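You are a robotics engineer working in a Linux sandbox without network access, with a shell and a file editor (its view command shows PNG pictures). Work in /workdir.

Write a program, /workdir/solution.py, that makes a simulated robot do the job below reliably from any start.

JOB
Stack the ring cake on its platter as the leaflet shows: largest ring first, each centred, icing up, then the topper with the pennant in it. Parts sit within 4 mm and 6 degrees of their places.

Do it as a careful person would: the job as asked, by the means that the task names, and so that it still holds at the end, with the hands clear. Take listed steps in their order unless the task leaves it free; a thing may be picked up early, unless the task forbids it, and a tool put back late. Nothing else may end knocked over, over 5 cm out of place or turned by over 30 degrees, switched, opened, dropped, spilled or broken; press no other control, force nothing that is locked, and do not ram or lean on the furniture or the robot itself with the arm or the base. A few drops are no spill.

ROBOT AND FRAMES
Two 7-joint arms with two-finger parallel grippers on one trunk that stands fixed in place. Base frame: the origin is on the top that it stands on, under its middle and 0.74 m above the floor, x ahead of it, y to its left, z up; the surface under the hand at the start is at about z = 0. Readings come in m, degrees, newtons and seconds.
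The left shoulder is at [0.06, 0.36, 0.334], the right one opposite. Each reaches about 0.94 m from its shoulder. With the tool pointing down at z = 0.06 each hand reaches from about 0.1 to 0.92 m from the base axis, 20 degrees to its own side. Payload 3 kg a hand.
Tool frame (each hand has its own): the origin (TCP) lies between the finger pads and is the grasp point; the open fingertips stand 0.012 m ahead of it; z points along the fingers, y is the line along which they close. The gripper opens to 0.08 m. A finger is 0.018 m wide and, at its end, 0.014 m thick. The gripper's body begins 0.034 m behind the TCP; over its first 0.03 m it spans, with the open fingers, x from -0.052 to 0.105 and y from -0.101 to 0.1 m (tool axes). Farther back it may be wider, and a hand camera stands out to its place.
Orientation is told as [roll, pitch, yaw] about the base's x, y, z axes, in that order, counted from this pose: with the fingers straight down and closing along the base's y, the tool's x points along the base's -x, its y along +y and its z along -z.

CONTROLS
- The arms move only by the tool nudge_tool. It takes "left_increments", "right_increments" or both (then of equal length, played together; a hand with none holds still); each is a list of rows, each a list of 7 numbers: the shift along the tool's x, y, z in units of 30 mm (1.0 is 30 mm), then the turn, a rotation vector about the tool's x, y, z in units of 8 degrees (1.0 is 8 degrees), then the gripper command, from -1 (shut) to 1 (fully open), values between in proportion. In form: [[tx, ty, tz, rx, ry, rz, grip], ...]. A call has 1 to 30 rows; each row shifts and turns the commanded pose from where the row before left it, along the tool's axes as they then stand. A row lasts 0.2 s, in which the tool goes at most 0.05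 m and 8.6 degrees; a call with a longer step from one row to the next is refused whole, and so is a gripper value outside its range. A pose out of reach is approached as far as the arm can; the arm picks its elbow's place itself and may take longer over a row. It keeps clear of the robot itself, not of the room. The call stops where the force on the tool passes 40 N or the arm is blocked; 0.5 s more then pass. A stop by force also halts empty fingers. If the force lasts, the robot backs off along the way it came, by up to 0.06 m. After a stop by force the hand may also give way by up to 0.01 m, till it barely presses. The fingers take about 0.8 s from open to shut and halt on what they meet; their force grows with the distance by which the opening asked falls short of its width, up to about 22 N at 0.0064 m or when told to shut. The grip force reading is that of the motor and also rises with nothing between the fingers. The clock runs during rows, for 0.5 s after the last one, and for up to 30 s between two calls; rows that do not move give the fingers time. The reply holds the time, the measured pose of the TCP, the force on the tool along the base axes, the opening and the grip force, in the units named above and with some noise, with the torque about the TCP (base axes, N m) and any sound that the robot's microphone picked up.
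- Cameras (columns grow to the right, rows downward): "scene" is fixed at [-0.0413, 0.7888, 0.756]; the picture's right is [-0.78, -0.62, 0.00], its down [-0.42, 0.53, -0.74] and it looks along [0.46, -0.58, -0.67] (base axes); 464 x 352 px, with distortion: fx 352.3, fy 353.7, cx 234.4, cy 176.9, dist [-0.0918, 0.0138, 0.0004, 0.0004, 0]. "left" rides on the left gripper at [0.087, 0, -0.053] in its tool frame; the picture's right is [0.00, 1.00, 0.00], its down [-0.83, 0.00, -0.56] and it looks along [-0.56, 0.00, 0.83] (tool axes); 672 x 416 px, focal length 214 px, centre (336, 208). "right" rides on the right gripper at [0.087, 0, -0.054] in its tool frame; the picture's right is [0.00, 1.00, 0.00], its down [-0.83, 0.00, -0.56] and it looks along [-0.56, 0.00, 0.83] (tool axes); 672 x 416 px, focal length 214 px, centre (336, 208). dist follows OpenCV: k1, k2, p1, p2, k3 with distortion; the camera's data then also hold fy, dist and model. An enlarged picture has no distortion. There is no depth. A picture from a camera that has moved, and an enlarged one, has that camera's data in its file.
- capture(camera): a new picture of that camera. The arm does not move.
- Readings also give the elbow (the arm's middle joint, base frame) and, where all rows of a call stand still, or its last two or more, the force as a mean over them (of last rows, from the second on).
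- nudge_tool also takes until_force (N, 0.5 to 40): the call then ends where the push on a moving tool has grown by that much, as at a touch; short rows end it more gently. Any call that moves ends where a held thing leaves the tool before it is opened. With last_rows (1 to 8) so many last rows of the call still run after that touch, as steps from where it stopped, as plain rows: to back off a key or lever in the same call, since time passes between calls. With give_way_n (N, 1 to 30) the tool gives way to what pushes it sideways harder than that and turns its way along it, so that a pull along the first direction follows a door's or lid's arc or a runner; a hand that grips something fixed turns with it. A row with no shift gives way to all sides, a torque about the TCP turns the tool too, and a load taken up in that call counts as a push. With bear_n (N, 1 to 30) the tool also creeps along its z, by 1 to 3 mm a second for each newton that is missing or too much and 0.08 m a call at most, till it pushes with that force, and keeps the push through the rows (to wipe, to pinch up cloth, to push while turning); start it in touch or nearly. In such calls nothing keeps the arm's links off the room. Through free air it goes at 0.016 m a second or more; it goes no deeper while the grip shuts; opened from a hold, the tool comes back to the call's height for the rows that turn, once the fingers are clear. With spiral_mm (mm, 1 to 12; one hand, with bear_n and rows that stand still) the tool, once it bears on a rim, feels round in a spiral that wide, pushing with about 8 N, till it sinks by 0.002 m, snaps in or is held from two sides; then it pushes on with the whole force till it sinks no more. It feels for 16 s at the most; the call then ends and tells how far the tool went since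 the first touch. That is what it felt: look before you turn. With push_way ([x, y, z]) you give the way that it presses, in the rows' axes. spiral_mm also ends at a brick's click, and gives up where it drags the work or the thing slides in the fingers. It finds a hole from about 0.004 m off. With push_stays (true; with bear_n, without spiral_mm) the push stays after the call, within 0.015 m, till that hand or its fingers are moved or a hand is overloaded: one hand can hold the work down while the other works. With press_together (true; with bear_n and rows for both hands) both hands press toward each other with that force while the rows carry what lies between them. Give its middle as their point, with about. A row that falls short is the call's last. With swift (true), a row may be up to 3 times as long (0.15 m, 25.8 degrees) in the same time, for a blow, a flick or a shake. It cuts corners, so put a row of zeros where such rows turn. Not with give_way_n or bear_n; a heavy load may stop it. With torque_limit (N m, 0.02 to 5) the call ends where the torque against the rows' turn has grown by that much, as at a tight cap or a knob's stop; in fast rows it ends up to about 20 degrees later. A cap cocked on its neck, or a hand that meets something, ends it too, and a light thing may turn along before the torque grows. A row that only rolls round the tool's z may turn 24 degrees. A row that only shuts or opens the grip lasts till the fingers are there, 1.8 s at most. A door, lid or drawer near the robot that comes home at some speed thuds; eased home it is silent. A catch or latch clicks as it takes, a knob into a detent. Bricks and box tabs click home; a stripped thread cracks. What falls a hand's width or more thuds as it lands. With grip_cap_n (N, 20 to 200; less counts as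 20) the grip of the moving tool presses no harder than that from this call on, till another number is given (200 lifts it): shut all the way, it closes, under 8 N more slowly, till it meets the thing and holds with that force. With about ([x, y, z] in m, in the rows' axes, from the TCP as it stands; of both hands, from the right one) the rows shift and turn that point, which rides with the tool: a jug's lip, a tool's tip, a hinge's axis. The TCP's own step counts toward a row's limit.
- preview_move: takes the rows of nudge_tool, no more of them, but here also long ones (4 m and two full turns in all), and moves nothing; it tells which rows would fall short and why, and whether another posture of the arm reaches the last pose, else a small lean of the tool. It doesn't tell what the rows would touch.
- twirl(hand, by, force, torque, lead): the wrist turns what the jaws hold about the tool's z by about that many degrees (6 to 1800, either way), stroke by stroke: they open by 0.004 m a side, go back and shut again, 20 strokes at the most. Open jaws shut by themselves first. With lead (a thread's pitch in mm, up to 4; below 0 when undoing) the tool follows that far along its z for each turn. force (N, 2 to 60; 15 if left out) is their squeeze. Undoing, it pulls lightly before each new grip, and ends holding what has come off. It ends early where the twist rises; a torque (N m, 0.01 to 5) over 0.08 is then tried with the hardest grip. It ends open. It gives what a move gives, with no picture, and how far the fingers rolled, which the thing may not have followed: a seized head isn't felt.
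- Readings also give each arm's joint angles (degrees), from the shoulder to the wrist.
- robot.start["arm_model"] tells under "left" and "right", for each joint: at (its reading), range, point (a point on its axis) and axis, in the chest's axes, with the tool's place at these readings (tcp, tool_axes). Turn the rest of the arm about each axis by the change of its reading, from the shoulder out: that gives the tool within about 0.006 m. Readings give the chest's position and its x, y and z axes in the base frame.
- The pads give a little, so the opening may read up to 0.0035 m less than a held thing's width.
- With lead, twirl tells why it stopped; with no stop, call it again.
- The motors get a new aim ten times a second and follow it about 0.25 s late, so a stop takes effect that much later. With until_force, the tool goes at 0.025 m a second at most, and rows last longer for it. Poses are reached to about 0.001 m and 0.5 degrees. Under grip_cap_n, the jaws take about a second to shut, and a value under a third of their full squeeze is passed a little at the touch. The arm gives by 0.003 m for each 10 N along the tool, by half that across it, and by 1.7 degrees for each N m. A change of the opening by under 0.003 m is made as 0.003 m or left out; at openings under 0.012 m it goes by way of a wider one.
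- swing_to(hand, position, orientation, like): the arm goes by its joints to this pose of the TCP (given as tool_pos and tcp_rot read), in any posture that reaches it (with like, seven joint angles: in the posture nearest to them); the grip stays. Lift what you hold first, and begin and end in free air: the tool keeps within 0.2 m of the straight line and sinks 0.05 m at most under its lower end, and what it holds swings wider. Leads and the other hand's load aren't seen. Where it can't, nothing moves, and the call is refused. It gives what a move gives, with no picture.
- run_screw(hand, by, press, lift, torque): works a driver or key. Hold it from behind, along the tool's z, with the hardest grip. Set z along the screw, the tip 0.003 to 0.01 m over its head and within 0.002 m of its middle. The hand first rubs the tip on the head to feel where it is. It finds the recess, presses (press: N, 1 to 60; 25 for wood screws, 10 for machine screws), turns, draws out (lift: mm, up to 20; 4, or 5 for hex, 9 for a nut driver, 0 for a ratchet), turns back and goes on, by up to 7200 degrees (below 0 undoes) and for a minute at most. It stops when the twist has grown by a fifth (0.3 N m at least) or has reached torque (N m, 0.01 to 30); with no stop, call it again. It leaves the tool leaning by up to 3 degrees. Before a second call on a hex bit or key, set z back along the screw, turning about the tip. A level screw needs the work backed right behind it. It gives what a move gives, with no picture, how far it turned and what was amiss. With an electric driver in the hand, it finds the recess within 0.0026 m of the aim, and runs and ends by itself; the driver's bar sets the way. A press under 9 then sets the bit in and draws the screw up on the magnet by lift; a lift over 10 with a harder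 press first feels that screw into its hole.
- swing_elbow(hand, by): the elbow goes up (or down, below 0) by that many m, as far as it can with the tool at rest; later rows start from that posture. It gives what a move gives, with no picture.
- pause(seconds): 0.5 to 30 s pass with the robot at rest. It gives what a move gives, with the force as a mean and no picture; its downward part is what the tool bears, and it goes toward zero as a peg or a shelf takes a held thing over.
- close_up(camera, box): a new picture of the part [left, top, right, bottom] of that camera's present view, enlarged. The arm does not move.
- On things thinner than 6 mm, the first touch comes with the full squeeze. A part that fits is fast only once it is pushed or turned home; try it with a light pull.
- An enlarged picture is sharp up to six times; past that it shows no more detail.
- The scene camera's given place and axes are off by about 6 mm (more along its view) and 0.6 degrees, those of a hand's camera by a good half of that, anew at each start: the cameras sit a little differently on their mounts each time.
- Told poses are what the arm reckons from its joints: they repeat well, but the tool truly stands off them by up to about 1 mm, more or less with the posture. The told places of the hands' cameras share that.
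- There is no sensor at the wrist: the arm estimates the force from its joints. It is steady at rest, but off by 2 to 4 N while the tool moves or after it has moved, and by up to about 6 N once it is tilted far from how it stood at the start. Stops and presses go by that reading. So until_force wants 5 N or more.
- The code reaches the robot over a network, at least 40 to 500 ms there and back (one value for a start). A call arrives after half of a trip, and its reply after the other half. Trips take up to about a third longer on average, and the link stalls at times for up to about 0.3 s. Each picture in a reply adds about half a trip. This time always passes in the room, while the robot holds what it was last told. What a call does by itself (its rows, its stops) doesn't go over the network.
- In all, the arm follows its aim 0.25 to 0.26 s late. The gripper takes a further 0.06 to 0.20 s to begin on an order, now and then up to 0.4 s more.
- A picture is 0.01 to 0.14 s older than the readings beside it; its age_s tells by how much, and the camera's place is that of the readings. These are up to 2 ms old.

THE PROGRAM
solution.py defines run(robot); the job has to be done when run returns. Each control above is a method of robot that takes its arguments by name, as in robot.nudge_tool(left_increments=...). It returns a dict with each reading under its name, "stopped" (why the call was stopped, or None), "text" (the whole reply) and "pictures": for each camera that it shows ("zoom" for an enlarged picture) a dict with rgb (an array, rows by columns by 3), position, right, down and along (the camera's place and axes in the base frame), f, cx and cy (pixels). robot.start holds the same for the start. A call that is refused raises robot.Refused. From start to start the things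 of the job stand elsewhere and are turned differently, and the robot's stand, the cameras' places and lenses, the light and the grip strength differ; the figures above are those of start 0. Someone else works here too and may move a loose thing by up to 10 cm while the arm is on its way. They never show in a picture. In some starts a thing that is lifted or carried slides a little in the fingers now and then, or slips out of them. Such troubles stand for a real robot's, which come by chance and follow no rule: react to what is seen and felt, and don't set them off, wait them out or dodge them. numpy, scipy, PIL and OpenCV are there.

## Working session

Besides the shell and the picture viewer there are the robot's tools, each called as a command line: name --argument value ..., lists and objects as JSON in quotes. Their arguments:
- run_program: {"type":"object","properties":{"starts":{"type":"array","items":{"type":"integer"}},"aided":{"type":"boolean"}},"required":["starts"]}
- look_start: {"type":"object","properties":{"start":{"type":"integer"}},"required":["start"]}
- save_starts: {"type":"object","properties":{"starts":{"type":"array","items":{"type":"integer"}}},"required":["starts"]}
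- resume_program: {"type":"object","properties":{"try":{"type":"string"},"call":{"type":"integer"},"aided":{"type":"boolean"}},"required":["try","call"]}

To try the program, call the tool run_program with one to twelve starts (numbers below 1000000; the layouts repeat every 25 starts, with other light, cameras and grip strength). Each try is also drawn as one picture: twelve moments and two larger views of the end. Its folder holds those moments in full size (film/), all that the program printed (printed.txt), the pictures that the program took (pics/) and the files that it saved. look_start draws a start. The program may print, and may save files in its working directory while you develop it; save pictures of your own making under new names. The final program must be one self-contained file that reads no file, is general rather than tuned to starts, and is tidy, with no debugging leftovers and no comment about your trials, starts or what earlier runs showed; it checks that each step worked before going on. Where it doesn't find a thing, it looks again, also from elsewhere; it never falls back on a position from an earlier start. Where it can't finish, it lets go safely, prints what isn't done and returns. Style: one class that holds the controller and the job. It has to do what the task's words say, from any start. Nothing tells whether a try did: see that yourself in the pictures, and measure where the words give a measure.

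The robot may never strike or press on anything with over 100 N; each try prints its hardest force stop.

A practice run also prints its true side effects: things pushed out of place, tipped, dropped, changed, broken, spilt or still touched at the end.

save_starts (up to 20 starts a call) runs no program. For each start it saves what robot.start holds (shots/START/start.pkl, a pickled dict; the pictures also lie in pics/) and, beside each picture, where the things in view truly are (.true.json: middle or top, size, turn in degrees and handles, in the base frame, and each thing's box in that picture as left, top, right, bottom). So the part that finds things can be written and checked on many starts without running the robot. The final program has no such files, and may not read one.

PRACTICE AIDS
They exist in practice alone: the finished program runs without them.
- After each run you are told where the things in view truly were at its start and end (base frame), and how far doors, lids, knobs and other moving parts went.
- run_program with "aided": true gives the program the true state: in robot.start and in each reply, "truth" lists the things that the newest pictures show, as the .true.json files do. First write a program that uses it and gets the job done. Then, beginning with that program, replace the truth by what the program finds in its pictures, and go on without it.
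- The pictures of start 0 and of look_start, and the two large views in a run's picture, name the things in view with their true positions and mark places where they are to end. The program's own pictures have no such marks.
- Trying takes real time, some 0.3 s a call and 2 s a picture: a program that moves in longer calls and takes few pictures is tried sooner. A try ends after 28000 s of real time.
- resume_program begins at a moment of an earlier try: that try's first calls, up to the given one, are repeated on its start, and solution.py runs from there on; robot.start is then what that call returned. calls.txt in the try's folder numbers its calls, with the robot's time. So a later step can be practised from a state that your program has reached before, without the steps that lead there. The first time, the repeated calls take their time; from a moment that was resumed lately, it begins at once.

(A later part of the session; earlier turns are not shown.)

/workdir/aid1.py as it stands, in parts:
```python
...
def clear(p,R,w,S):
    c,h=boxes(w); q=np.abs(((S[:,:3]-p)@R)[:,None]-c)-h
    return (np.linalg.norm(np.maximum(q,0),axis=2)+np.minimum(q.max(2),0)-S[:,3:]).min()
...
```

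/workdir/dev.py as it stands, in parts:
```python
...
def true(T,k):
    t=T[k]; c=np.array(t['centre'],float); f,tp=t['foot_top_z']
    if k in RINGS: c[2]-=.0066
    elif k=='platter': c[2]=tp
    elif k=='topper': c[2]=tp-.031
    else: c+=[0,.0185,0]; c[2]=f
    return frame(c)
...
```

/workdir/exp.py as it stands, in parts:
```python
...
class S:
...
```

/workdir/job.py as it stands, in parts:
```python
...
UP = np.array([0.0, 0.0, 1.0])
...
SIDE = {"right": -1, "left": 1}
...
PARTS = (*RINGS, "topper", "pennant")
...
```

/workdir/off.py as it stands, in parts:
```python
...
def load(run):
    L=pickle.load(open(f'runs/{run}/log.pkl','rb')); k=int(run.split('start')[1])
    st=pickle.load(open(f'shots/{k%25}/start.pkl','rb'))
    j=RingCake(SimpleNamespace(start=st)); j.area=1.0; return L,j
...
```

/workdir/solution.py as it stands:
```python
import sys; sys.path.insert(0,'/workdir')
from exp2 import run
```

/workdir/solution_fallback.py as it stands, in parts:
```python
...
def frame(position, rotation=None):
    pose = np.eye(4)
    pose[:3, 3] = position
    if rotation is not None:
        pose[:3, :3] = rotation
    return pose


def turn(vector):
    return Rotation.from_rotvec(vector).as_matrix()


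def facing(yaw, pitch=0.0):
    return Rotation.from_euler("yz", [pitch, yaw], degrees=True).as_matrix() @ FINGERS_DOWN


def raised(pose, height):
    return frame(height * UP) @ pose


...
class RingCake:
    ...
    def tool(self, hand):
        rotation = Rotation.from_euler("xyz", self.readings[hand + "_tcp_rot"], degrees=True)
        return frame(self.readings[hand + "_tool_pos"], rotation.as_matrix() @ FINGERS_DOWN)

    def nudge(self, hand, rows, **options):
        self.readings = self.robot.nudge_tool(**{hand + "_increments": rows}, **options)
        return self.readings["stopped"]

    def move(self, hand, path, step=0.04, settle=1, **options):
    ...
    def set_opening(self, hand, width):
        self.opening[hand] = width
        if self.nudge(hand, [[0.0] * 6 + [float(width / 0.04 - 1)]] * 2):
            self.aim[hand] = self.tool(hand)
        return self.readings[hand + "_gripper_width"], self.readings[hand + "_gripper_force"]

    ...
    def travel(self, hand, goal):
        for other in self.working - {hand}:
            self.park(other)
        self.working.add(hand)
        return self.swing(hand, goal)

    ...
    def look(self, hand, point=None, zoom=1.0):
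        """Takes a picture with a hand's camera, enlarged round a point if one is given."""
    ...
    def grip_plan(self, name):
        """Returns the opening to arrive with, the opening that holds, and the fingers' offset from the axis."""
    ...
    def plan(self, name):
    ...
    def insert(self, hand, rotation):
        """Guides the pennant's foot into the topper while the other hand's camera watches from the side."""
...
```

View /workdir/m1.png

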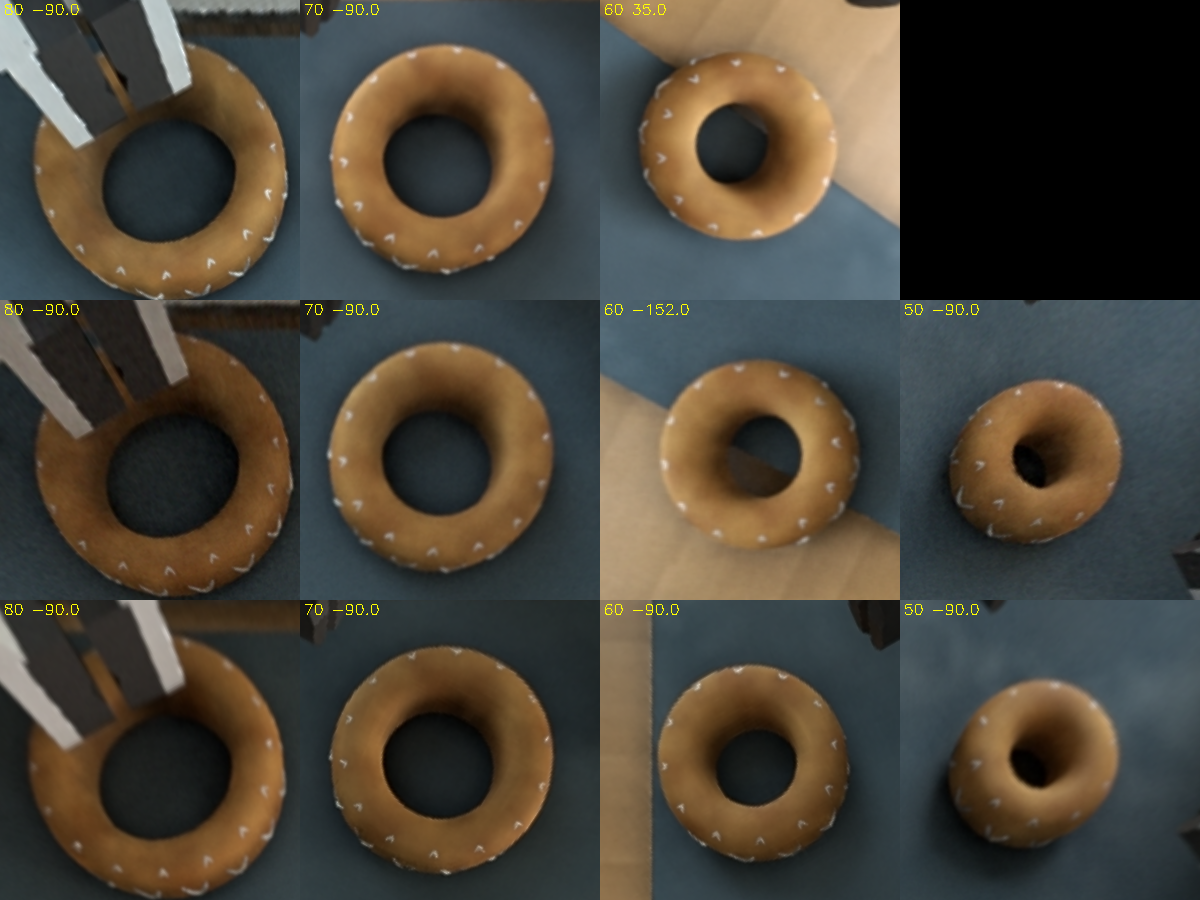

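```bash
cd /workdir; grep -B7 -A2 "MOVED 110" runs/015_start0/out.txt | cut -c1-210; grep -h bring runs/028_start0/exp.txt runs/028_start1/exp.txt | cut -c1-170; echo; sed -n '/PLAN 50/,$p' runs/017_start7/out.txt | cut -c1-170 | head -48
```

```text
   ! 262.4 nudge_tool None None ['right hand out of reach, approached as far as the arm can: row 1 (row 1: the arm would meet the other arm; short by 0.014 m and 0.0 degrees)']
   ! 263.2 nudge_tool None None ['right hand out of reach, approached as far as the arm can: row 1 (row 1: the arm would meet the other arm; short by 0.039 m and 0.0 degrees)']
   REFUSED swing_to {'hand': 'right', 'position': [0.25700023849705933, 0.29299976150294066, 0.32], 'orientation': [0.0, 21.999999999999993, 135.0], 'like': [78.62606439320365, 0.0, 0.0, 120.0, 0.0, 60.0, -63.1
   ! 264.1 nudge_tool None None ['right hand out of reach, approached as far as the arm can: row 1 (row 1: the arm would meet the other arm; short by 0.04 m and 0.0 degrees)']
   placed [-1.  1. -1.] 0 [0.103, 0.116] 51.0
80 right  ([0.47, 0.12, 0.019], 30, 0) ([0.3, 0.25, 0.131], 50, 0) 264.1
   ! 266.0 nudge_tool None None ['right hand out of reach, approached as far as the arm can: row 1 (row 1: the arm would meet the other arm; short by 0.039 m and 0.0 degrees)']
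   MOVED 110 [0.3, 0.251, 0.084] [0.302, 0.244, 0.084] tilt 0 swing_to 269.2 L [0.3599, 0.6198, 0.374] R [0.4704, 0.1193, 0.3201]
   MOVED 100 [0.3, 0.25, 0.097] [0.31, 0.224, 0.097] tilt 0 swing_to 269.2 L [0.3599, 0.6198, 0.374] R [0.4704, 0.1193, 0.3201]
   MOVED 90 [0.299, 0.251, 0.11] [0.326, 0.197, 0.11] tilt 0 swing_to 269.2 L [0.3599, 0.6198, 0.374] R [0.4704, 0.1193, 0.3201]
  bring left 60 [0.3   0.25  0.025] ([0.3, 0.25, 0.036], 0, [0.3, 0.25, 0.036]) -> [0.3, 0.25, 0.032] 0 [0.3, 0.25, 0.032]
  bring right 50 [0.3   0.25  0.038] ([0.3, 0.251, 0.049], 0, [0.3, 0.25, 0.032]) -> [0.3, 0.25, 0.045] 0 [0.3, 0.25, 0.032]
  bring right 50 [0.33  0.548 0.005] ([0.185, 0.169, 0.01], 172, [0.366, 0.247, 0.032]) -> [0.185, 0.169, 0.01] 172 [0.366, 0.247, 0.032]
  bring right 50 [0.33  0.548 0.005] ([0.185, 0.169, 0.01], 172, [0.366, 0.247, 0.032]) -> [0.185, 0.169, 0.01] 172 [0.366, 0.247, 0.032]
  bring right 50 [0.33  0.548 0.005] ([0.185, 0.169, 0.01], 172, [0.366, 0.247, 0.032]) -> [0.185, 0.169, 0.01] 172 [0.366, 0.247, 0.032]
  bring right 50 [0.33  0.548 0.005] ([0.185, 0.169, 0.01], 172, [0.366, 0.247, 0.032]) -> [0.185, 0.169, 0.01] 172 [0.366, 0.247, 0.032]
  bring right 50 [0.33  0.548 0.005] ([0.185, 0.169, 0.01], 172, [0.366, 0.247, 0.032]) -> [0.185, 0.169, 0.01] 172 [0.366, 0.247, 0.032]
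  bring right 50 [0.33  0.548 0.005] ([0.185, 0.169, 0.01], 172, [0.366, 0.247, 0.032]) -> [0.185, 0.169, 0.01] 172 [0.366, 0.247, 0.032]
  bring right 50 [0.33  0.548 0.005] ([0.185, 0.169, 0.01], 172, [0.366, 0.247, 0.032]) -> [0.185, 0.169, 0.01] 172 [0.366, 0.247, 0.032]
  bring right 50 [0.33  0.548 0.005] ([0.185, 0.169, 0.01], 172, [0.366, 0.247, 0.032]) -> [0.185, 0.169, 0.01] 172 [0.366, 0.247, 0.032]
  bring right 80 [0.3   0.25  0.025] ([0.3, 0.25, 0.035], 0, [0.3, 0.25, 0.035]) -> [0.3, 0.25, 0.032] 0 [0.3, 0.25, 0.032]
  bring left 70 [0.3   0.25  0.038] ([0.299, 0.25, 0.048], 0, [0.3, 0.25, 0.032]) -> [0.299, 0.25, 0.045] 0 [0.3, 0.25, 0.032]
  bring right 80 [0.3   0.25  0.025] ([0.3, 0.25, 0.04], 3, [0.3, 0.25, 0.04]) -> [0.301, 0.249, 0.039] 11 [0.301, 0.249, 0.039]
  bring right 70 [0.301 0.249 0.045] ([0.301, 0.249, 0.063], 19, [0.284, 0.198, 0.06]) -> [0.302, 0.252, 0.03] 0 [0.289, 0.21, 0.039]
  bring right 70 [0.47  0.12  0.005] ([0.47, 0.12, 0.023], 22, [0.305, 0.155, 0.028]) -> [0.473, 0.122, 0.01] 0 [0.305, 0.155, 0.028]
  bring right 80 [0.3   0.25  0.025] ([0.3, 0.249, 0.047], 23, [0.3, 0.249, 0.047]) -> [0.298, 0.254, 0.032] 0 [0.298, 0.254, 0.032]
  bring right 70 [0.298 0.254 0.038] ([0.298, 0.255, 0.049], 0, [0.299, 0.254, 0.032]) -> [0.298, 0.255, 0.043] 0 [0.299, 0.254, 0.032]

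PLAN 50 ('right', ([0.442, -0.203, 0.021], 40, 18), ([0.301, 0.252, 0.171], 70, 18)) 410.1
   see 50 1.00 0.1,0.4,-0.4 
   see 50 0.98 -0.1,0.2,-0.4 
   grip 0.045 0.0456 1.3 
   held 50 1.00 d -1.0,-0.8,-0.0 err -1.2,-0.7,1.9 tilt 0.5/0 0.0456 1.8
   ! 429.7 nudge_tool stopped in row 1 (right hand): the held thing left the tool; the commanded pose is now the measured one None 
   held 50 0.96 d -0.3,0.0,-6.0 err -1.2,-0.8,4.7 tilt 1.8/1 0.0396 12.2
   held 50 0.12 LOST {'name': 'almond cake ring', 'centre': [0.44, -0.205, 0.012], 'size': [0.05, 0.05, 0.013], 'yaw': -95.0, 'tilt': 0, 'foot_top_z': [0.005, 0.018]} 0.0
   SPOT 50 True {50: np.float64(1.0)} 0.3,0.0,-0.4 {'name': 'almond cake ring', 'centre': [0.44, -0.205, 0.012], 'size': [0.05, 0.05, 0.013], 'yaw': -95.0, 'tilt': 0, 'fo
PLAN 50 ('right', ([0.442, -0.203, 0.021], 40, 18), ([0.301, 0.252, 0.171], 70, 18)) 438.3
   see 50 1.00 -0.1,0.4,-0.4 
   see 50 1.00 -0.3,0.3,-0.4 
   grip 0.045 0.0458 3.2 
   held 50 0.98 d -0.8,-0.5,-0.0 err -0.1,-0.1,0.2 tilt 1.3/0 0.0458 3.8
   held 50 0.61 d 0.6,0.2,-6.6 err -0.1,-0.0,1.7 tilt 0.6/2 0.0452 0.9
   held 50 0.99 d 0.0,0.1,-6.2 err -0.7,-0.4,3.5 tilt 2.1/6 0.0452 0.8
   held 50 0.60 d 0.0,0.0,0.0 err -0.6,-1.0,3.8 tilt 0.2/4 0.0452 1.4
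   see platter 0.96 0.3,0.9,0.0 
   see platter 1.00 0.1,0.5,0.0 
   see 50 1.00 -0.3,0.6,-0.4 
   check 50  0.6,1.1,0.0 true 1.0,1.0,130.4 0 477.1
PLAN topper ('right', ([0.485, 0.275, 0.038], 30, 0), ([0.301, 0.252, 0.188], 40, 0)) 477.1
   see topper 0.90 -0.0,0.3,-0.0 
   see topper 0.80 0.2,0.6,-0.0 
   grip 0.017 0.0228 23.4 
   held topper 0.82 d -0.6,0.2,-0.0 err 0.6,0.5,0.1 tilt 0.4/0 0.0228 22.9
   ! 493.1 nudge_tool stopped in row 5 (right hand): the held thing left the tool; the commanded pose is now the measured one None 
   held topper 0.15 LOST {'name': 'striped cake topper', 'centre': [0.409, 0.305, 0.02], 'size': [0.032, 0.032, 0.041], 'yaw': 105.0, 'tilt': 99, 'foot_top_z': [-0.002, 0
   held topper 0.42 d -0.1,-1.3,-6.6 err 75.5,-30.7,50.3 tilt 0.9/99 0.0167 0.0
   held topper 0.13 LOST {'name': 'striped cake topper', 'centre': [0.409, 0.304, 0.02], 'size': [0.032, 0.032, 0.041], 'yaw': 105.0, 'tilt': 99, 'foot_top_z': [-0.003, 0
   held topper 0.38 d 0.0,0.0,0.0 err 76.1,-31.1,50.0 tilt 0.6/99 0.0167 0.0
   held topper 0.13 LOST {'name': 'striped cake topper', 'centre': [0.409, 0.304, 0.02], 'size': [0.032, 0.032, 0.041], 'yaw': 105.0, 'tilt': 99, 'foot_top_z': [-0.003, 0
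   held topper 0.43 d 0.0,0.0,0.0 err 75.6,-30.4,50.3 tilt 0.8/99 0.0167 0.1
   held topper 0.13 LOST {'name': 'striped cake topper', 'centre': [0.409, 0.304, 0.02], 'size': [0.032, 0.032, 0.041], 'yaw': 105.0, 'tilt': 99, 'foot_top_z': [-0.003, 0
   held topper 0.43 d 0.0,0.0,0.0 err 75.9,-30.4,50.4 tilt 1.0/99 0.0167 0.0
   held topper 0.13 LOST {'name': 'striped cake topper', 'centre': [0.409, 0.304, 0.02], 'size': [0.032, 0.032, 0.041], 'yaw': 105.0, 'tilt': 99, 'foot_top_z': [-0.003, 0
   held topper 0.43 d 0.0,0.0,0.0 err 75.3,-30.7,49.9 tilt 0.6/99 0.0167 0.1
   held topper 0.13 LOST {'name': 'striped cake topper', 'centre': [0.409, 0.304, 0.02], 'size': [0.032, 0.032, 0.041], 'yaw': 105.0, 'tilt': 99, 'foot_top_z': [-0.003, 0
   held topper 0.42 d 0.0,0.0,0.0 err 75.2,-30.4,50.0 tilt 0.8/99 0.0167 0.1
   held topper 0.13 LOST {'name': 'striped cake topper', 'centre': [0.409, 0.304, 0.02], 'size': [0.032, 0.032, 0.041], 'yaw': 105.0, 'tilt': 99, 'foot_top_z': [-0.003, 0
   held topper 0.43 d 0.0,0.0,0.0 err 75.2,-30.5,49.8 tilt 1.0/99 0.0167 0.1
   held topper 0.13 LOST {'name': 'striped cake topper', 'centre': [0.409, 0.304, 0.02], 'size': [0.032, 0.032, 0.041], 'yaw': 105.0, 'tilt': 99, 'foot_top_z': [-0.003, 0
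   held topper 0.45 d 0.0,0.0,0.0 err 75.3,-30.3,50.2 tilt 0.7/99 0.0167 0.2
   held topper 0.13 LOST {'name': 'striped cake topper', 'centre': [0.409, 0.304, 0.02], 'size': [0.032, 0.032, 0.041], 'yaw': 105.0, 'tilt': 99, 'foot_top_z': [-0.003, 0
   held topper 0.42 d 0.0,0.0,0.0 err 75.2,-30.1,50.6 tilt 1.0/99 0.0167 0.0
   held topper 0.13 LOST {'name': 'striped cake topper', 'centre': [0.409, 0.304, 0.02], 'size': [0.032, 0.032, 0.041], 'yaw': 105.0, 'tilt': 99, 'foot_top_z': [-0.003, 0
   held topper 0.42 d 0.0,0.0,0.0 err 75.4,-30.3,50.0 tilt 0.6/99 0.0167 0.0
   held topper 0.13 LOST {'name': 'striped cake topper', 'centre': [0.409, 0.304, 0.02], 'size': [0.032, 0.032, 0.041], 'yaw': 105.0, 'tilt': 99, 'foot_top_z': [-0.003, 0
```

```bash
cd /workdir; cat > slips.py <<'E'
import pickle,sys,glob,numpy as np
for f in sorted(glob.glob('runs/0*_start*/log.pkl')):
    if not sys.argv[1]<=f[5:8]<=sys.argv[2]: continue
    try: L=pickle.load(open(f,'rb'))
    except Exception as e: continue
    L=[e for e in L if 'r' in e and 'time' in e['r'] and 'T' in e]; prev=None; t0=None; lost=False
    for e in L:
        k=e.get('held'); r=e['r']
        if k is None or k not in e['T'] or (k not in('topper','pennant') and int(k)>70): prev=None; continue
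        c=np.array(e['T'][k]['centre'])
        if prev is None: h=min(('left','right'),key=lambda h:np.linalg.norm(c-r[h+'_tool_pos'])); t0=r['time']; p0=np.array(r[h+'_tool_pos']); lost=False; rel0=c[2]-p0[2]; last=0
        p=np.array(r[h+'_tool_pos']); d=c[2]-p[2]-rel0
        if prev is not None and not lost and r[h+'_gripper_width']<prev[h+'_gripper_width']+.002 and (d<last-.0035 or np.linalg.norm((c-p)[:2])>.04):
            lost=d<-.02 or np.linalg.norm((c-p)[:2])>.04
            print(f[5:-8],k,h[0],'OUT' if lost else 'slide','%.0f'%(d*1000),'dt %.1f..%.1f'%(prev['time']-t0,r['time']-t0),'moved',((p-p0)*1000).round().astype(int),'w',r[h+'_gripper_width'],r[h+'_gripper_force'],c,'tilt',e['T'][k]['tilt'],(r.get('stopped') or '')[:18],r.get('heard') or ''); last=d
        prev=r
E
python3 slips.py 009 017
```

```text
015_start3 70 l slide -8 dt 0.0..1.4 moved [ 0  0 28] w 0.0653 0.9 [0.465 0.31  0.032] tilt 0  
015_start3 70 l OUT -40 dt 8.2..9.2 moved [-166 -112  164] w 0.08 0.1 [0.3   0.199 0.136] tilt 0  
015_start3 60 l OUT -33 dt 9.2..10.2 moved [ -32 -301  170] w 0.0774 0.0 [0.3   0.199 0.149] tilt 0  
015_start3 50 r OUT -35 dt 10.9..11.9 moved [-142  456  185] w 0.0684 0.1 [0.301 0.2   0.162] tilt 0  
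015_start3 topper r slide -4 dt 16.6..17.8 moved [-184  -25  153] w 0.0423 0.0 [0.301 0.2   0.178] tilt 0  
015_start3 topper r OUT -34 dt 22.9..23.9 moved [-184  -25  183] w 0.0423 0.1 [0.301 0.2   0.178] tilt 0  
015_start3 pennant r slide -7 dt 17.9..18.9 moved [-184   41  176] w 0.0241 0.1 [0.301 0.18  0.215] tilt 3  
015_start3 pennant r OUT -37 dt 24.0..25.0 moved [-184   41  206] w 0.0241 0.0 [0.301 0.18  0.215] tilt 3  
015_start5 70 l OUT -35 dt 9.4..10.5 moved [-159 -102  159] w 0.0802 0.0 [0.3   0.249 0.136] tilt 0  
015_start5 60 l OUT -32 dt 9.8..10.9 moved [ -14 -294  169] w 0.0783 0.1 [0.3   0.25  0.149] tilt 0  
015_start5 50 r OUT -33 dt 12.5..13.6 moved [-142  456  183] w 0.068 0.1 [0.3   0.25  0.162] tilt 0  
015_start5 topper r slide -4 dt 18.3..19.7 moved [-185  -25  153] w 0.0422 0.1 [0.301 0.249 0.178] tilt 0  
015_start5 topper r OUT -34 dt 25.0..26.1 moved [-184  -25  183] w 0.0422 0.1 [0.301 0.249 0.178] tilt 0  
015_start5 pennant r slide -7 dt 19.5..20.7 moved [-184   41  176] w 0.0239 0.0 [0.301 0.23  0.215] tilt 3  
015_start5 pennant r OUT -37 dt 26.0..27.1 moved [-184   41  206] w 0.0239 0.1 [0.301 0.23  0.215] tilt 3  
015_start8 70 l OUT -32 dt 9.9..11.0 moved [-166 -111  156] w 0.08 0.1 [0.3   0.25  0.136] tilt 0  
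015_start8 60 l OUT -33 dt 9.8..10.9 moved [ -30 -302  170] w 0.0784 0.1 [0.3   0.25  0.149] tilt 0  
015_start8 50 r OUT -35 dt 11.7..12.8 moved [-142  456  185] w 0.0683 0.1 [0.3   0.249 0.162] tilt 0  
015_start8 topper r slide -9 dt 0.0..1.5 moved [ 0  0 28] w 0.0226 27.7 [0.485 0.274 0.048] tilt 0  
015_start8 topper r slide -13 dt 18.4..19.8 moved [-185  -26  162] w 0.0417 0.0 [0.301 0.249 0.178] tilt 0  
015_start8 topper r OUT -43 dt 25.1..26.2 moved [-185  -26  192] w 0.0417 0.0 [0.301 0.249 0.178] tilt 0  
015_start8 pennant r OUT -230 dt 18.0..19.1 moved [-183   40  191] w 0.0242 0.1 [0.199 0.121 0.007] tilt 89  
015_start8 pennant r OUT -30 dt 1.5..2.7 moved [ 0 -1 30] w 0.0242 0.1 [0.199 0.121 0.007] tilt 89  
015_start8 pennant r OUT -30 dt 1.5..2.6 moved [ 0  0 30] w 0.0242 0.0 [0.199 0.121 0.007] tilt 89  
015_start8 pennant r OUT -30 dt 1.3..2.3 moved [ 0  0 30] w 0.0242 0.0 [0.199 0.121 0.007] tilt 89  
015_start8 pennant r OUT -29 dt 1.5..2.6 moved [ 0  0 29] w 0.0242 0.0 [0.199 0.121 0.007] tilt 89  
015_start8 pennant r OUT -30 dt 1.3..2.4 moved [ 0 -1 30] w 0.0242 0.1 [0.199 0.121 0.007] tilt 89  
016_start1 70 l OUT -39 dt 15.5..17.0 moved [-146  -99  163] w 0.0796 0.0 [0.303 0.251 0.136] tilt 0  
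016_start1 70 r OUT -40 dt 11.2..12.7 moved [-3  2 40] w 0.0801 0.0 [0.298 0.253 0.136] tilt 0  
016_start1 70 r OUT -40 dt 7.6..9.1 moved [ 2 -3 40] w 0.0801 0.1 [0.301 0.25  0.136] tilt 0  
016_start1 60 l OUT -39 dt 10.4..11.9 moved [ -29 -300  176] w 0.0781 0.1 [0.301 0.249 0.149] tilt 0  
016_start1 50 r OUT -38 dt 11.5..12.9 moved [-138  456  188] w 0.0678 0.1 [0.301 0.251 0.162] tilt 0  
016_start1 topper r OUT -40 dt 10.3..11.8 moved [-183  -24  189] w 0.042 0.1 [0.302 0.251 0.178] tilt 0  
016_start1 pennant r OUT -41 dt 27.5..29.0 moved [-183   43  210] w 0.024 0.0 [0.301 0.231 0.215] tilt 2  
016_start2 70 l OUT -39 dt 10.1..11.7 moved [-147  -98  164] w 0.0801 0.0 [0.301 0.248 0.136] tilt 0  
016_start2 60 l OUT -38 dt 10.5..12.0 moved [ -29 -303  175] w 0.0783 0.0 [0.3   0.248 0.149] tilt 0  
016_start2 50 r OUT -38 dt 12.4..14.1 moved [-141  458  188] w 0.0681 0.1 [0.299 0.252 0.162] tilt 0  
016_start2 topper r OUT -40 dt 11.0..12.6 moved [-187  -22  189] w 0.042 0.0 [0.299 0.252 0.178] tilt 0  
016_start2 pennant r OUT -38 dt 20.7..22.2 moved [-186   45  207] w 0.0237 0.0 [0.303 0.233 0.216] tilt 1  
016_start4 70 l OUT -39 dt 9.2..10.6 moved [-165 -111  163] w 0.08 0.0 [0.301 0.199 0.136] tilt 0  
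016_start4 60 l OUT -38 dt 9.8..11.2 moved [ -31 -300  175] w 0.0784 0.0 [0.3   0.199 0.149] tilt 0  
016_start4 50 r OUT -38 dt 10.9..12.3 moved [-141  457  188] w 0.0682 0.0 [0.298 0.202 0.162] tilt 0  
016_start4 topper r OUT -40 dt 9.8..11.2 moved [-187  -23  189] w 0.0422 0.0 [0.298 0.202 0.178] tilt 0  
016_start4 pennant r OUT -41 dt 27.3..28.8 moved [-188   43  210] w 0.0245 0.1 [0.299 0.182 0.215] tilt 3  
016_start7 70 l OUT -38 dt 9.1..10.5 moved [-159  -98  162] w 0.08 0.0 [0.303 0.25  0.136] tilt 0  
016_start7 70 r OUT -40 dt 10.9..12.4 moved [-4  0 41] w 0.0798 0.1 [0.3   0.251 0.136] tilt 0  
016_start7 60 l OUT -39 dt 10.0..11.5 moved [ -38 -328  174] w 0.0776 0.0 [0.305 0.253 0.148] tilt 0  
016_start7 60 r OUT -38 dt 7.2..8.7 moved [-5 -2 39] w 0.0782 0.0 [0.299 0.251 0.149] tilt 0  
016_start7 50 r OUT -39 dt 11.4..12.9 moved [-138  454  189] w 0.0678 0.1 [0.302 0.251 0.162] tilt 0  
016_start7 50 r OUT -41 dt 7.6..9.0 moved [-1  0 41] w 0.0683 0.0 [0.303 0.252 0.162] tilt 0  
016_start7 50 r OUT -39 dt 8.6..10.0 moved [-1 -1 39] w 0.0676 0.0 [0.299 0.256 0.162] tilt 0  
016_start7 50 r OUT -38 dt 7.4..8.9 moved [ 5 -5 38] w 0.0678 0.0 [0.299 0.258 0.162] tilt 0  
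016_start7 50 r OUT -39 dt 7.3..8.7 moved [ 4 -7 39] w 0.0678 0.1 [0.302 0.253 0.162] tilt 0  
016_start7 50 r slide -8 dt 0.0..1.4 moved [ 0 -1 29] w 0.0454 2.0 [0.301 0.253 0.183] tilt 0  
016_start7 50 r OUT -46 dt 7.4..8.8 moved [ 1 -3 46] w 0.0682 0.0 [0.303 0.252 0.162] tilt 0  
017_start10 70 l OUT -41 dt 8.1..9.5 moved [-165 -112  165] w 0.08 0.0 [0.3   0.249 0.136] tilt 0  
017_start10 60 l OUT -41 dt 8.7..10.0 moved [ -29 -301  178] w 0.0784 0.1 [0.301 0.249 0.149] tilt 0  
017_start10 50 r OUT -41 dt 10.1..11.5 moved [-140  455  191] w 0.0685 0.1 [0.301 0.251 0.162] tilt 0  
017_start10 topper r OUT -42 dt 9.1..10.4 moved [-184  -24  192] w 0.0421 0.2 [0.301 0.251 0.178] tilt 0  
017_start10 pennant r OUT -41 dt 18.5..19.8 moved [-184   43  210] w 0.0237 0.1 [0.3   0.23  0.215] tilt 3  
017_start11 70 l OUT -41 dt 11.2..12.9 moved [-166 -112  165] w 0.0799 0.1 [0.3   0.199 0.136] tilt 0  
017_start11 60 l OUT -41 dt 11.4..13.1 moved [ -31 -301  178] w 0.0785 0.1 [0.3   0.199 0.149] tilt 0  
017_start11 50 r OUT -41 dt 12.2..13.8 moved [-140  456  192] w 0.068 0.1 [0.299 0.201 0.162] tilt 0  
017_start11 topper r OUT -43 dt 11.5..13.1 moved [-186  -23  192] w 0.0421 0.1 [0.3   0.202 0.178] tilt 0  
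017_start11 pennant r OUT -39 dt 22.3..23.9 moved [-185   44  208] w 0.0241 0.1 [0.3   0.182 0.215] tilt 2  
017_start12 70 l OUT -41 dt 8.4..9.8 moved [-166 -112  165] w 0.08 0.1 [0.3   0.249 0.136] tilt 0  
017_start12 60 l OUT -184 dt 9.7..11.1 moved [ -11 -326  179] w 0.078 0.2 [0.068 0.221 0.007] tilt 0  
017_start13 70 l OUT -41 dt 9.9..11.4 moved [-166 -112  165] w 0.0801 0.1 [0.3   0.25  0.136] tilt 0  
017_start13 60 l OUT -41 dt 11.0..12.5 moved [ -24 -336  178] w 0.0783 0.2 [0.3   0.251 0.149] tilt 0  
017_start13 50 r OUT -42 dt 11.7..13.3 moved [-137  454  192] w 0.0675 0.0 [0.301 0.249 0.162] tilt 0  
017_start13 topper r OUT -43 dt 10.7..12.3 moved [-183  -23  192] w 0.0422 0.1 [0.301 0.25  0.178] tilt 0  
017_start13 pennant r OUT -41 dt 20.8..22.3 moved [-184   43  210] w 0.024 0.1 [0.301 0.23  0.215] tilt 3  
017_start14 70 l OUT -41 dt 9.3..10.8 moved [-165 -111  165] w 0.0801 0.1 [0.301 0.25  0.136] tilt 0  
017_start14 60 l OUT -41 dt 10.4..11.9 moved [ -29 -300  178] w 0.0783 0.1 [0.301 0.249 0.149] tilt 0  
017_start14 50 r OUT -188 dt 2.0..7.9 moved [-139  455  188] w 0.0449 0.1 [ 0.44  -0.204  0.012] tilt 0  
017_start14 50 r OUT -41 dt 11.6..13.1 moved [-140  454  191] w 0.0684 0.0 [0.3   0.252 0.162] tilt 0  
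017_start14 topper r OUT -43 dt 10.4..11.8 moved [-185  -24  192] w 0.042 0.0 [0.3   0.252 0.178] tilt 0  
017_start14 pennant r OUT -41 dt 34.1..35.6 moved [-184   44  210] w 0.0238 0.1 [0.301 0.232 0.215] tilt 4  
017_start6 70 l OUT -41 dt 9.8..11.3 moved [-165 -112  165] w 0.0801 0.1 [0.3   0.249 0.136] tilt 0  
017_start6 60 l OUT -41 dt 10.5..12.0 moved [ -29 -301  178] w 0.0783 0.0 [0.3   0.248 0.149] tilt 0  
017_start6 50 r OUT -40 dt 11.5..13.0 moved [-140  456  190] w 0.0684 0.1 [0.3   0.251 0.162] tilt 0  
017_start6 topper r OUT -43 dt 10.7..12.2 moved [-185  -24  192] w 0.042 0.2 [0.3   0.251 0.178] tilt 0  
017_start6 pennant r OUT -41 dt 21.2..22.7 moved [-185   44  210] w 0.024 0.0 [0.3   0.231 0.215] tilt 4  
017_start7 70 l OUT -40 dt 1.2..2.7 moved [ 0 -1 40] w 0.08 0.1 [0.46  0.348 0.012] tilt 0  
017_start7 70 l OUT -41 dt 8.7..10.2 moved [-159  -99  165] w 0.08 0.1 [0.301 0.249 0.136] tilt 0  
017_start7 60 l OUT -41 dt 9.9..11.4 moved [ -38 -329  178] w 0.0784 0.0 [0.3   0.249 0.149] tilt 0  
017_start7 50 r slide -9 dt 1.4..2.4 moved [ 0  0 31] w 0.0396 12.2 [ 0.44  -0.205  0.034] tilt 2 stopped in row 1 ( 
017_start7 50 r OUT -91 dt 5.6..7.1 moved [ 1  0 91] w 0.0678 0.1 [ 0.44  -0.205  0.012] tilt 0  
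017_start7 50 r slide -9 dt 1.5..7.1 moved [-140  456  164] w 0.0452 0.9 [0.301 0.25  0.167] tilt 2  
017_start7 50 r OUT -47 dt 22.1..23.6 moved [-140  457  197] w 0.0682 0.1 [0.301 0.251 0.162] tilt 0  
017_start7 topper r OUT -103 dt 1.4..3.4 moved [-69 -10  94] w 0.0167 0.0 [0.409 0.302 0.02 ] tilt 101 stopped in row 5 ( 
017_start9 70 l OUT -41 dt 8.3..9.7 moved [-166 -112  165] w 0.08 0.2 [0.3   0.199 0.136] tilt 0  
017_start9 60 l OUT -41 dt 9.2..10.5 moved [ -30 -300  178] w 0.0784 0.0 [0.309 0.191 0.149] tilt 0  
017_start9 60 r OUT -41 dt 6.4..7.8 moved [-9  9 41] w 0.0784 0.0 [0.299 0.199 0.149] tilt 0  
017_start9 50 r OUT -42 dt 10.0..11.3 moved [-139  454  192] w 0.0676 0.1 [0.3   0.2   0.162] tilt 0  
017_start9 topper r OUT -42 dt 9.5..10.9 moved [-184  -24  191] w 0.042 0.0 [0.3   0.201 0.178] tilt 0  
017_start9 pennant r OUT -41 dt 19.1..20.4 moved [-184   42  210] w 0.024 0.1 [0.3   0.181 0.215] tilt 2  
```

```bash
cd /workdir; cat > calls.py <<'E'
import pickle,sys,numpy as np
L=pickle.load(open(f'runs/{sys.argv[1]}/log.pkl','rb')); t0,t1=float(sys.argv[2]),float(sys.argv[3]); h=sys.argv[4]; k=sys.argv[5]; k=int(k) if k.isdigit() else k
for i,e in enumerate(L):
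    r=e['last']
    if t0<=r['time']<=t1 and e['m'] not in('capture','close_up'):
        t=e['T'][k]; print(i,r['time'],e['m'][:5],r[h+'_tool_pos'],'Fz',r[h+'_wrist_force'][2],'w',r[h+'_gripper_width'],r[h+'_gripper_force'],t['centre'],t['tilt'],(e['r'].get('stopped') or '')[:18],e['r'].get('heard') or '')
E
python3 calls.py 017_start7 426 435 right 50; python3 calls.py 017_start7 489 497 right topper; sed -n '/PLAN 50/,$p' runs/017_start14/out.txt | cut -c1-120 | head -9; grep -c . runs/017_start14/out.txt
```

```text
296 426.0 nudge [0.4415, -0.2035, 0.02] Fz 2.1 w 0.0682 0.1 [0.44, -0.205, 0.012] 0  
297 427.3 nudge [0.4415, -0.2035, 0.02] Fz 2.2 w 0.0456 1.3 [0.44, -0.205, 0.012] 0  
298 428.7 nudge [0.4414, -0.2036, 0.0503] Fz 1.2 w 0.0456 1.8 [0.44, -0.205, 0.04] 0  
300 429.7 nudge [0.4416, -0.2037, 0.0511] Fz 1.9 w 0.0396 12.2 [0.44, -0.205, 0.034] 2 stopped in row 1 ( 
302 431.4 nudge [0.4419, -0.2022, 0.0711] Fz 1.6 w 0.0448 0.1 [0.44, -0.205, 0.012] 0  
304 432.9 nudge [0.4419, -0.2023, 0.0709] Fz 1.5 w 0.0678 0.1 [0.44, -0.205, 0.012] 0  
305 434.4 nudge [0.4422, -0.203, 0.1107] Fz 2.6 w 0.0678 0.1 [0.44, -0.205, 0.012] 0  
344 489.7 nudge [0.4849, 0.2756, 0.038] Fz 1.7 w 0.0228 23.4 [0.484, 0.275, 0.029] 0  
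345 491.1 nudge [0.4849, 0.2752, 0.0681] Fz 0.6 w 0.0228 22.9 [0.484, 0.275, 0.059] 0  
347 493.1 nudge [0.4158, 0.2661, 0.1317] Fz 0.0 w 0.0167 0.0 [0.409, 0.302, 0.02] 101 stopped in row 5 ( 
349 495.1 nudge [0.485, 0.2742, 0.0879] Fz -0.4 w 0.0167 0.0 [0.409, 0.304, 0.02] 99  
PLAN 50 ('right', ([0.441, -0.202, 0.021], 40, 18), ([0.301, 0.252, 0.171], 70, 18)) 390.0
   see 50 1.00 -0.8,1.8,-0.4 
   see 50 0.99 -1.1,1.2,-0.4 
   ! 407.8 nudge_tool stopped in row 2 (right hand): the held thing left the tool; the commanded pose is now the measure
   grip 0.045 0.0381 11.4 
   held 50 0.96 d -1.9,-0.5,-24.4 err -2.9,-0.1,4.6 tilt 0.2/0 0.0449 0.0
   held 50 0.34 d -0.6,-1.7,-12.8 err -141.2,451.3,150.5 tilt 0.5/0 0.0449 0.1
   held 50 0.85 d -1.6,0.1,-16.7 err -4.0,-0.8,7.8 tilt 0.2/0 0.0449 0.1
   held 50 0.27 LOST {'name': 'almond cake ring', 'centre': [0.44, -0.204, 0.012], 'size': [0.05, 0.05, 0.013], 'yaw': -
201
```

```bash
cd /workdir; cat > slips.py <<'E'
import pickle,sys,glob,numpy as np,collections
F=collections.defaultdict(list)
for f in sorted(glob.glob('runs/0*_start*/log.pkl')):
    if not sys.argv[1]<=f[5:8]<=sys.argv[2]: continue
    try: L=pickle.load(open(f,'rb'))
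    except Exception as e: continue
    L=[e for e in L if 'r' in e and 'time' in e['r'] and 'T' in e]
    for a,e,n in zip(L,L[1:],L[2:]):
        k=e.get('held'); r=e['r']
        if k is None or k not in e['T']: continue
        c=np.array(e['T'][k]['centre']); h=min(('left','right'),key=lambda h:np.linalg.norm(c-r[h+'_tool_pos']))
        g=lambda x:(x['r'][h+'_gripper_width'],x['r'][h+'_gripper_force'])
        if 'left the tool' in (r.get('stopped') or ''): print(f[5:-8],k,h[0],'z %.3f'%r[h+'_tool_pos'][2],'pitch',round(r[h+'_tcp_rot'][1]),g(a),g(e),g(n),r['stopped'][11:16],'dz %.0f'%((c[2]-r[h+'_tool_pos'][2])*1000))
        if k in(50,60,70) and abs(g(e)[0]-k/1000+.005)<.002 and abs(c[2]-r[h+'_tool_pos'][2])<.03: F[k].append(g(e)[1])
for k in F: print(k,len(F[k]),np.percentile(F[k],[0,5,25,50,75,95,100]))
E
python3 slips.py 009 017 | cut -c1-120 | head -30; grep -l "left the tool" runs/00[3-9]*/printed.txt runs/01[0-4]*/*.txt 2>/dev/null | head; grep -c "stopped" runs/02[5-8]*/calls.txt; head -c 600 runs/017_start14/printed.txt
```

```text
009_start0 150 r z 0.019 pitch 0 (0.0314, 0.0) (0.0129, 2.7) (0.0122, 6.6) row 4 dz -7
009_start3 150 r z 0.018 pitch 0 (0.0313, 0.1) (0.0113, 23.2) (0.0128, 0.1) row 4 dz -6
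009_start5 140 r z 0.048 pitch 0 (0.0137, 8.6) (0.011, 44.1) (0.0125, 0.0) row 4 dz -9
009_start5 140 r z 0.046 pitch 0 (0.0114, 12.2) (0.0087, 44.5) (0.0095, 0.1) row 4 dz -7
009_start7 150 r z 0.019 pitch 0 (0.0314, 0.0) (0.0113, 25.9) (0.0127, 0.1) row 4 dz -7
009_start7 140 r z 0.047 pitch 0 (0.015, 10.2) (0.0118, 0.1) (0.0307, 0.1) row 4 dz -35
009_start8 140 r z 0.046 pitch 0 (0.0148, 10.3) (0.0125, 0.1) (0.0312, 0.2) row 4 dz -34
009_start9 150 r z 0.018 pitch 0 (0.0312, 0.1) (0.0112, 26.9) (0.0128, 0.1) row 4 dz -6
015_start5 70 l z 0.021 pitch 18 (0.0802, 0.0) (0.0623, 3.3) (0.0642, 1.2) row 2 dz -9
015_start5 60 l z 0.020 pitch 18 (0.0802, 0.0) (0.054, 1.7) (0.054, 1.5) row 2 dz -8
015_start5 50 r z 0.021 pitch 18 (0.0676, 0.1) (0.0448, 2.2) (0.0452, 1.9) row 2 dz -9
015_start5 50 r z 0.051 pitch 18 (0.0452, 1.9) (0.0448, 1.7) (0.0452, 2.1) row 2 dz -10
015_start8 70 l z 0.049 pitch 18 (0.0651, 1.5) (0.0651, 1.0) (0.0651, 1.5) row 4 dz -9
015_start8 50 r z 0.021 pitch 18 (0.0683, 0.1) (0.0456, 2.7) (0.0452, 1.5) row 2 dz -9
016_start1 70 l z 0.148 pitch 17 (0.0651, 1.4) (0.0651, 1.1) (0.0651, 0.4) row 1 dz -11
016_start1 60 l z 0.029 pitch 18 (0.0552, 1.3) (0.055, 1.2) (0.055, 1.4) row 1 dz -9
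016_start2 50 r z 0.020 pitch 10 (0.0681, 0.0) (0.0453, 2.2) (0.0453, 1.5) row 2 dz -8
016_start4 70 l z 0.043 pitch 18 (0.0651, 1.5) (0.0654, 2.3) (0.0651, 0.9) row 3 dz -9
016_start7 50 r z 0.026 pitch 0 (0.045, 2.8) (0.0448, 2.8) (0.0448, 2.3) row 1 dz -8
016_start7 50 r z 0.168 pitch 0 (0.0457, 5.0) (0.0446, 2.2) (0.0445, 1.9) row 4 dz -7
017_start11 70 l z 0.044 pitch 18 (0.0652, 0.9) (0.0652, 1.6) (0.0652, 0.9) row 3 dz -9
017_start11 50 r z 0.018 pitch 0 (0.068, 0.1) (0.0439, 1.9) (0.0439, 1.9) row 2 dz -6
017_start14 50 r z 0.021 pitch 18 (0.0682, 0.1) (0.0381, 11.4) (0.0449, 0.0) row 2 dz -9
017_start6 70 l z 0.021 pitch 18 (0.0792, 0.1) (0.0645, 1.4) (0.0642, 1.5) row 2 dz -9
017_start6 50 r z 0.019 pitch 0 (0.0684, 0.1) (0.0444, 1.2) (0.0444, 1.8) row 2 dz -7
017_start7 50 r z 0.051 pitch 18 (0.0456, 1.8) (0.0396, 12.2) (0.0448, 0.1) row 1 dz -17
017_start7 topper r z 0.132 pitch 0 (0.0228, 22.9) (0.0167, 0.0) (0.0167, 0.0) row 5 dz -112
017_start9 50 r z 0.019 pitch 0 (0.068, 0.1) (0.046, 3.4) (0.0456, 2.3) row 2 dz -7
70 102 [0.4   0.605 0.925 1.3   1.6   2.295 3.5  ]
60 86 [0.4   0.825 1.3   1.5   1.775 2.65  3.8  ]
runs/006_start0/printed.txt
runs/008_start1/printed.txt
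runs/009_start0/printed.txt
runs/009_start3/printed.txt
runs/009_start5/printed.txt
runs/009_start7/printed.txt
runs/009_start8/printed.txt
runs/009_start9/printed.txt
runs/010_start5/out.txt
runs/011_start0/out.txt
runs/025_start9/calls.txt:0
runs/026_start9/calls.txt:0
runs/027_start9/calls.txt:0
runs/028_start0/calls.txt:0
runs/028_start1/calls.txt:0
runs/028_start2/calls.txt:0
runs/028_start3/calls.txt:0
runs/028_start4/calls.txt:0
runs/028_start5/calls.txt:0
```

```bash
cd /workdir; rm -rf slots; mkdir slots; cat > exp3.py <<'E'
import sys,time,pickle,os,collections; sys.path.insert(0,'/workdir')
from exp import *
def run(robot,N=54):
    for slot,K in enumerate([50,60,70,50]):
        try: os.mkdir(f'/workdir/slots/{slot}'); break
        except FileExistsError: pass
    out=open('exp.txt','w',buffering=1); rng=np.random.default_rng(slot); j=RingCake(robot); j.robot=s=S(robot); F=collections.defaultdict(list); C=collections.Counter()
    y0=s.T['board']['centre'][1]; j.fixtures=np.array([[.535+z/2,y0+y,z,0] for y in np.arange(-0.225,0.23,0.015) for z in np.arange(0,0.27,0.015)])
    j.travel('right',frame([.42,-.1,.28],facing(0,22))); j.look('right'); j.travel('left',frame([.42,.34,.28],facing(0,22))); j.look('left')
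    def sync(): j.things={k:true(s.T,k) for k in (*PARTS,'platter') if k in s.T}
    sync(); h=None; nudge=j.nudge; log=[]
    def spy(h,rows,**o):
        r=nudge(h,rows,**o); log.append((j.readings[h+'_gripper_width'],j.readings[h+'_gripper_force'],round((s.T[K]['centre'][2]-j.tool(h)[2,3])*1000),'STOP' if r else '')); return r
    j.nudge=spy
    for n in range(N):
        sync()
        if min(s.T[K]['tilt'],180-s.T[K]['tilt'])>6: print('tilted',s.T[K]); break
        if h is None or np.linalg.norm((j.things[K]-P)[:3,3])>.004:
            p=j.plan(K)
            if not p: print('no plan'); break
            h,g,_=p; P=j.things[K]; j.opening[h]=j.grip_plan(K)[0]; j.travel(h,raised(g,.04)); sync()
            if np.linalg.norm((j.things[K]-P)[:3,3])>.004: continue
        g0=frame((j.things[K]-P)[:3,3])@g; sq=[5,6.5,8][n%3]; j.move(h,[g0],step=.01); log.clear()
        j.opening[h]=w=(K-sq)/1000; j.nudge(h,[[0.]*6+[w/.04-1]])
        far=frame(g[:3,3]+[-.03,-.08*SIDE[h],.05],g[:3,:3]); c=g[:3,3]; end=frame(c,turn(rng.uniform(-.15,.15)*UP))@frame(-c)@raised(g,.002)
        for path,step in(([raised(g0,.03)],.012),([far,raised(g,.05),far,raised(g,.03)],.028),([end],.008)):
            any(j.move(h,path,step=step) for _ in range(4))
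        L=list(log); j.set_opening(h,j.grip_plan(K)[0]); j.move(h,[raised(g,.02)],settle=0)
        C[sq]+=sum(x[3]=='STOP' for x in L); F[sq]+=[x[1] for x in L]
        print(n,sq,L,s.T[K]['yaw'],file=out)
        if min(x[0] for x in L)<w-.002 or min(x[2] for x in L)<L[0][2]-4: print(n,sq,L)
    print(K,dict(C),{k:np.percentile(v,[0,10,50,90,100]).round(1).tolist() for k,v in F.items()})
E
sed -i 's/from exp2 import/from exp3 import/' solution.py
```

```text
(no output)
```

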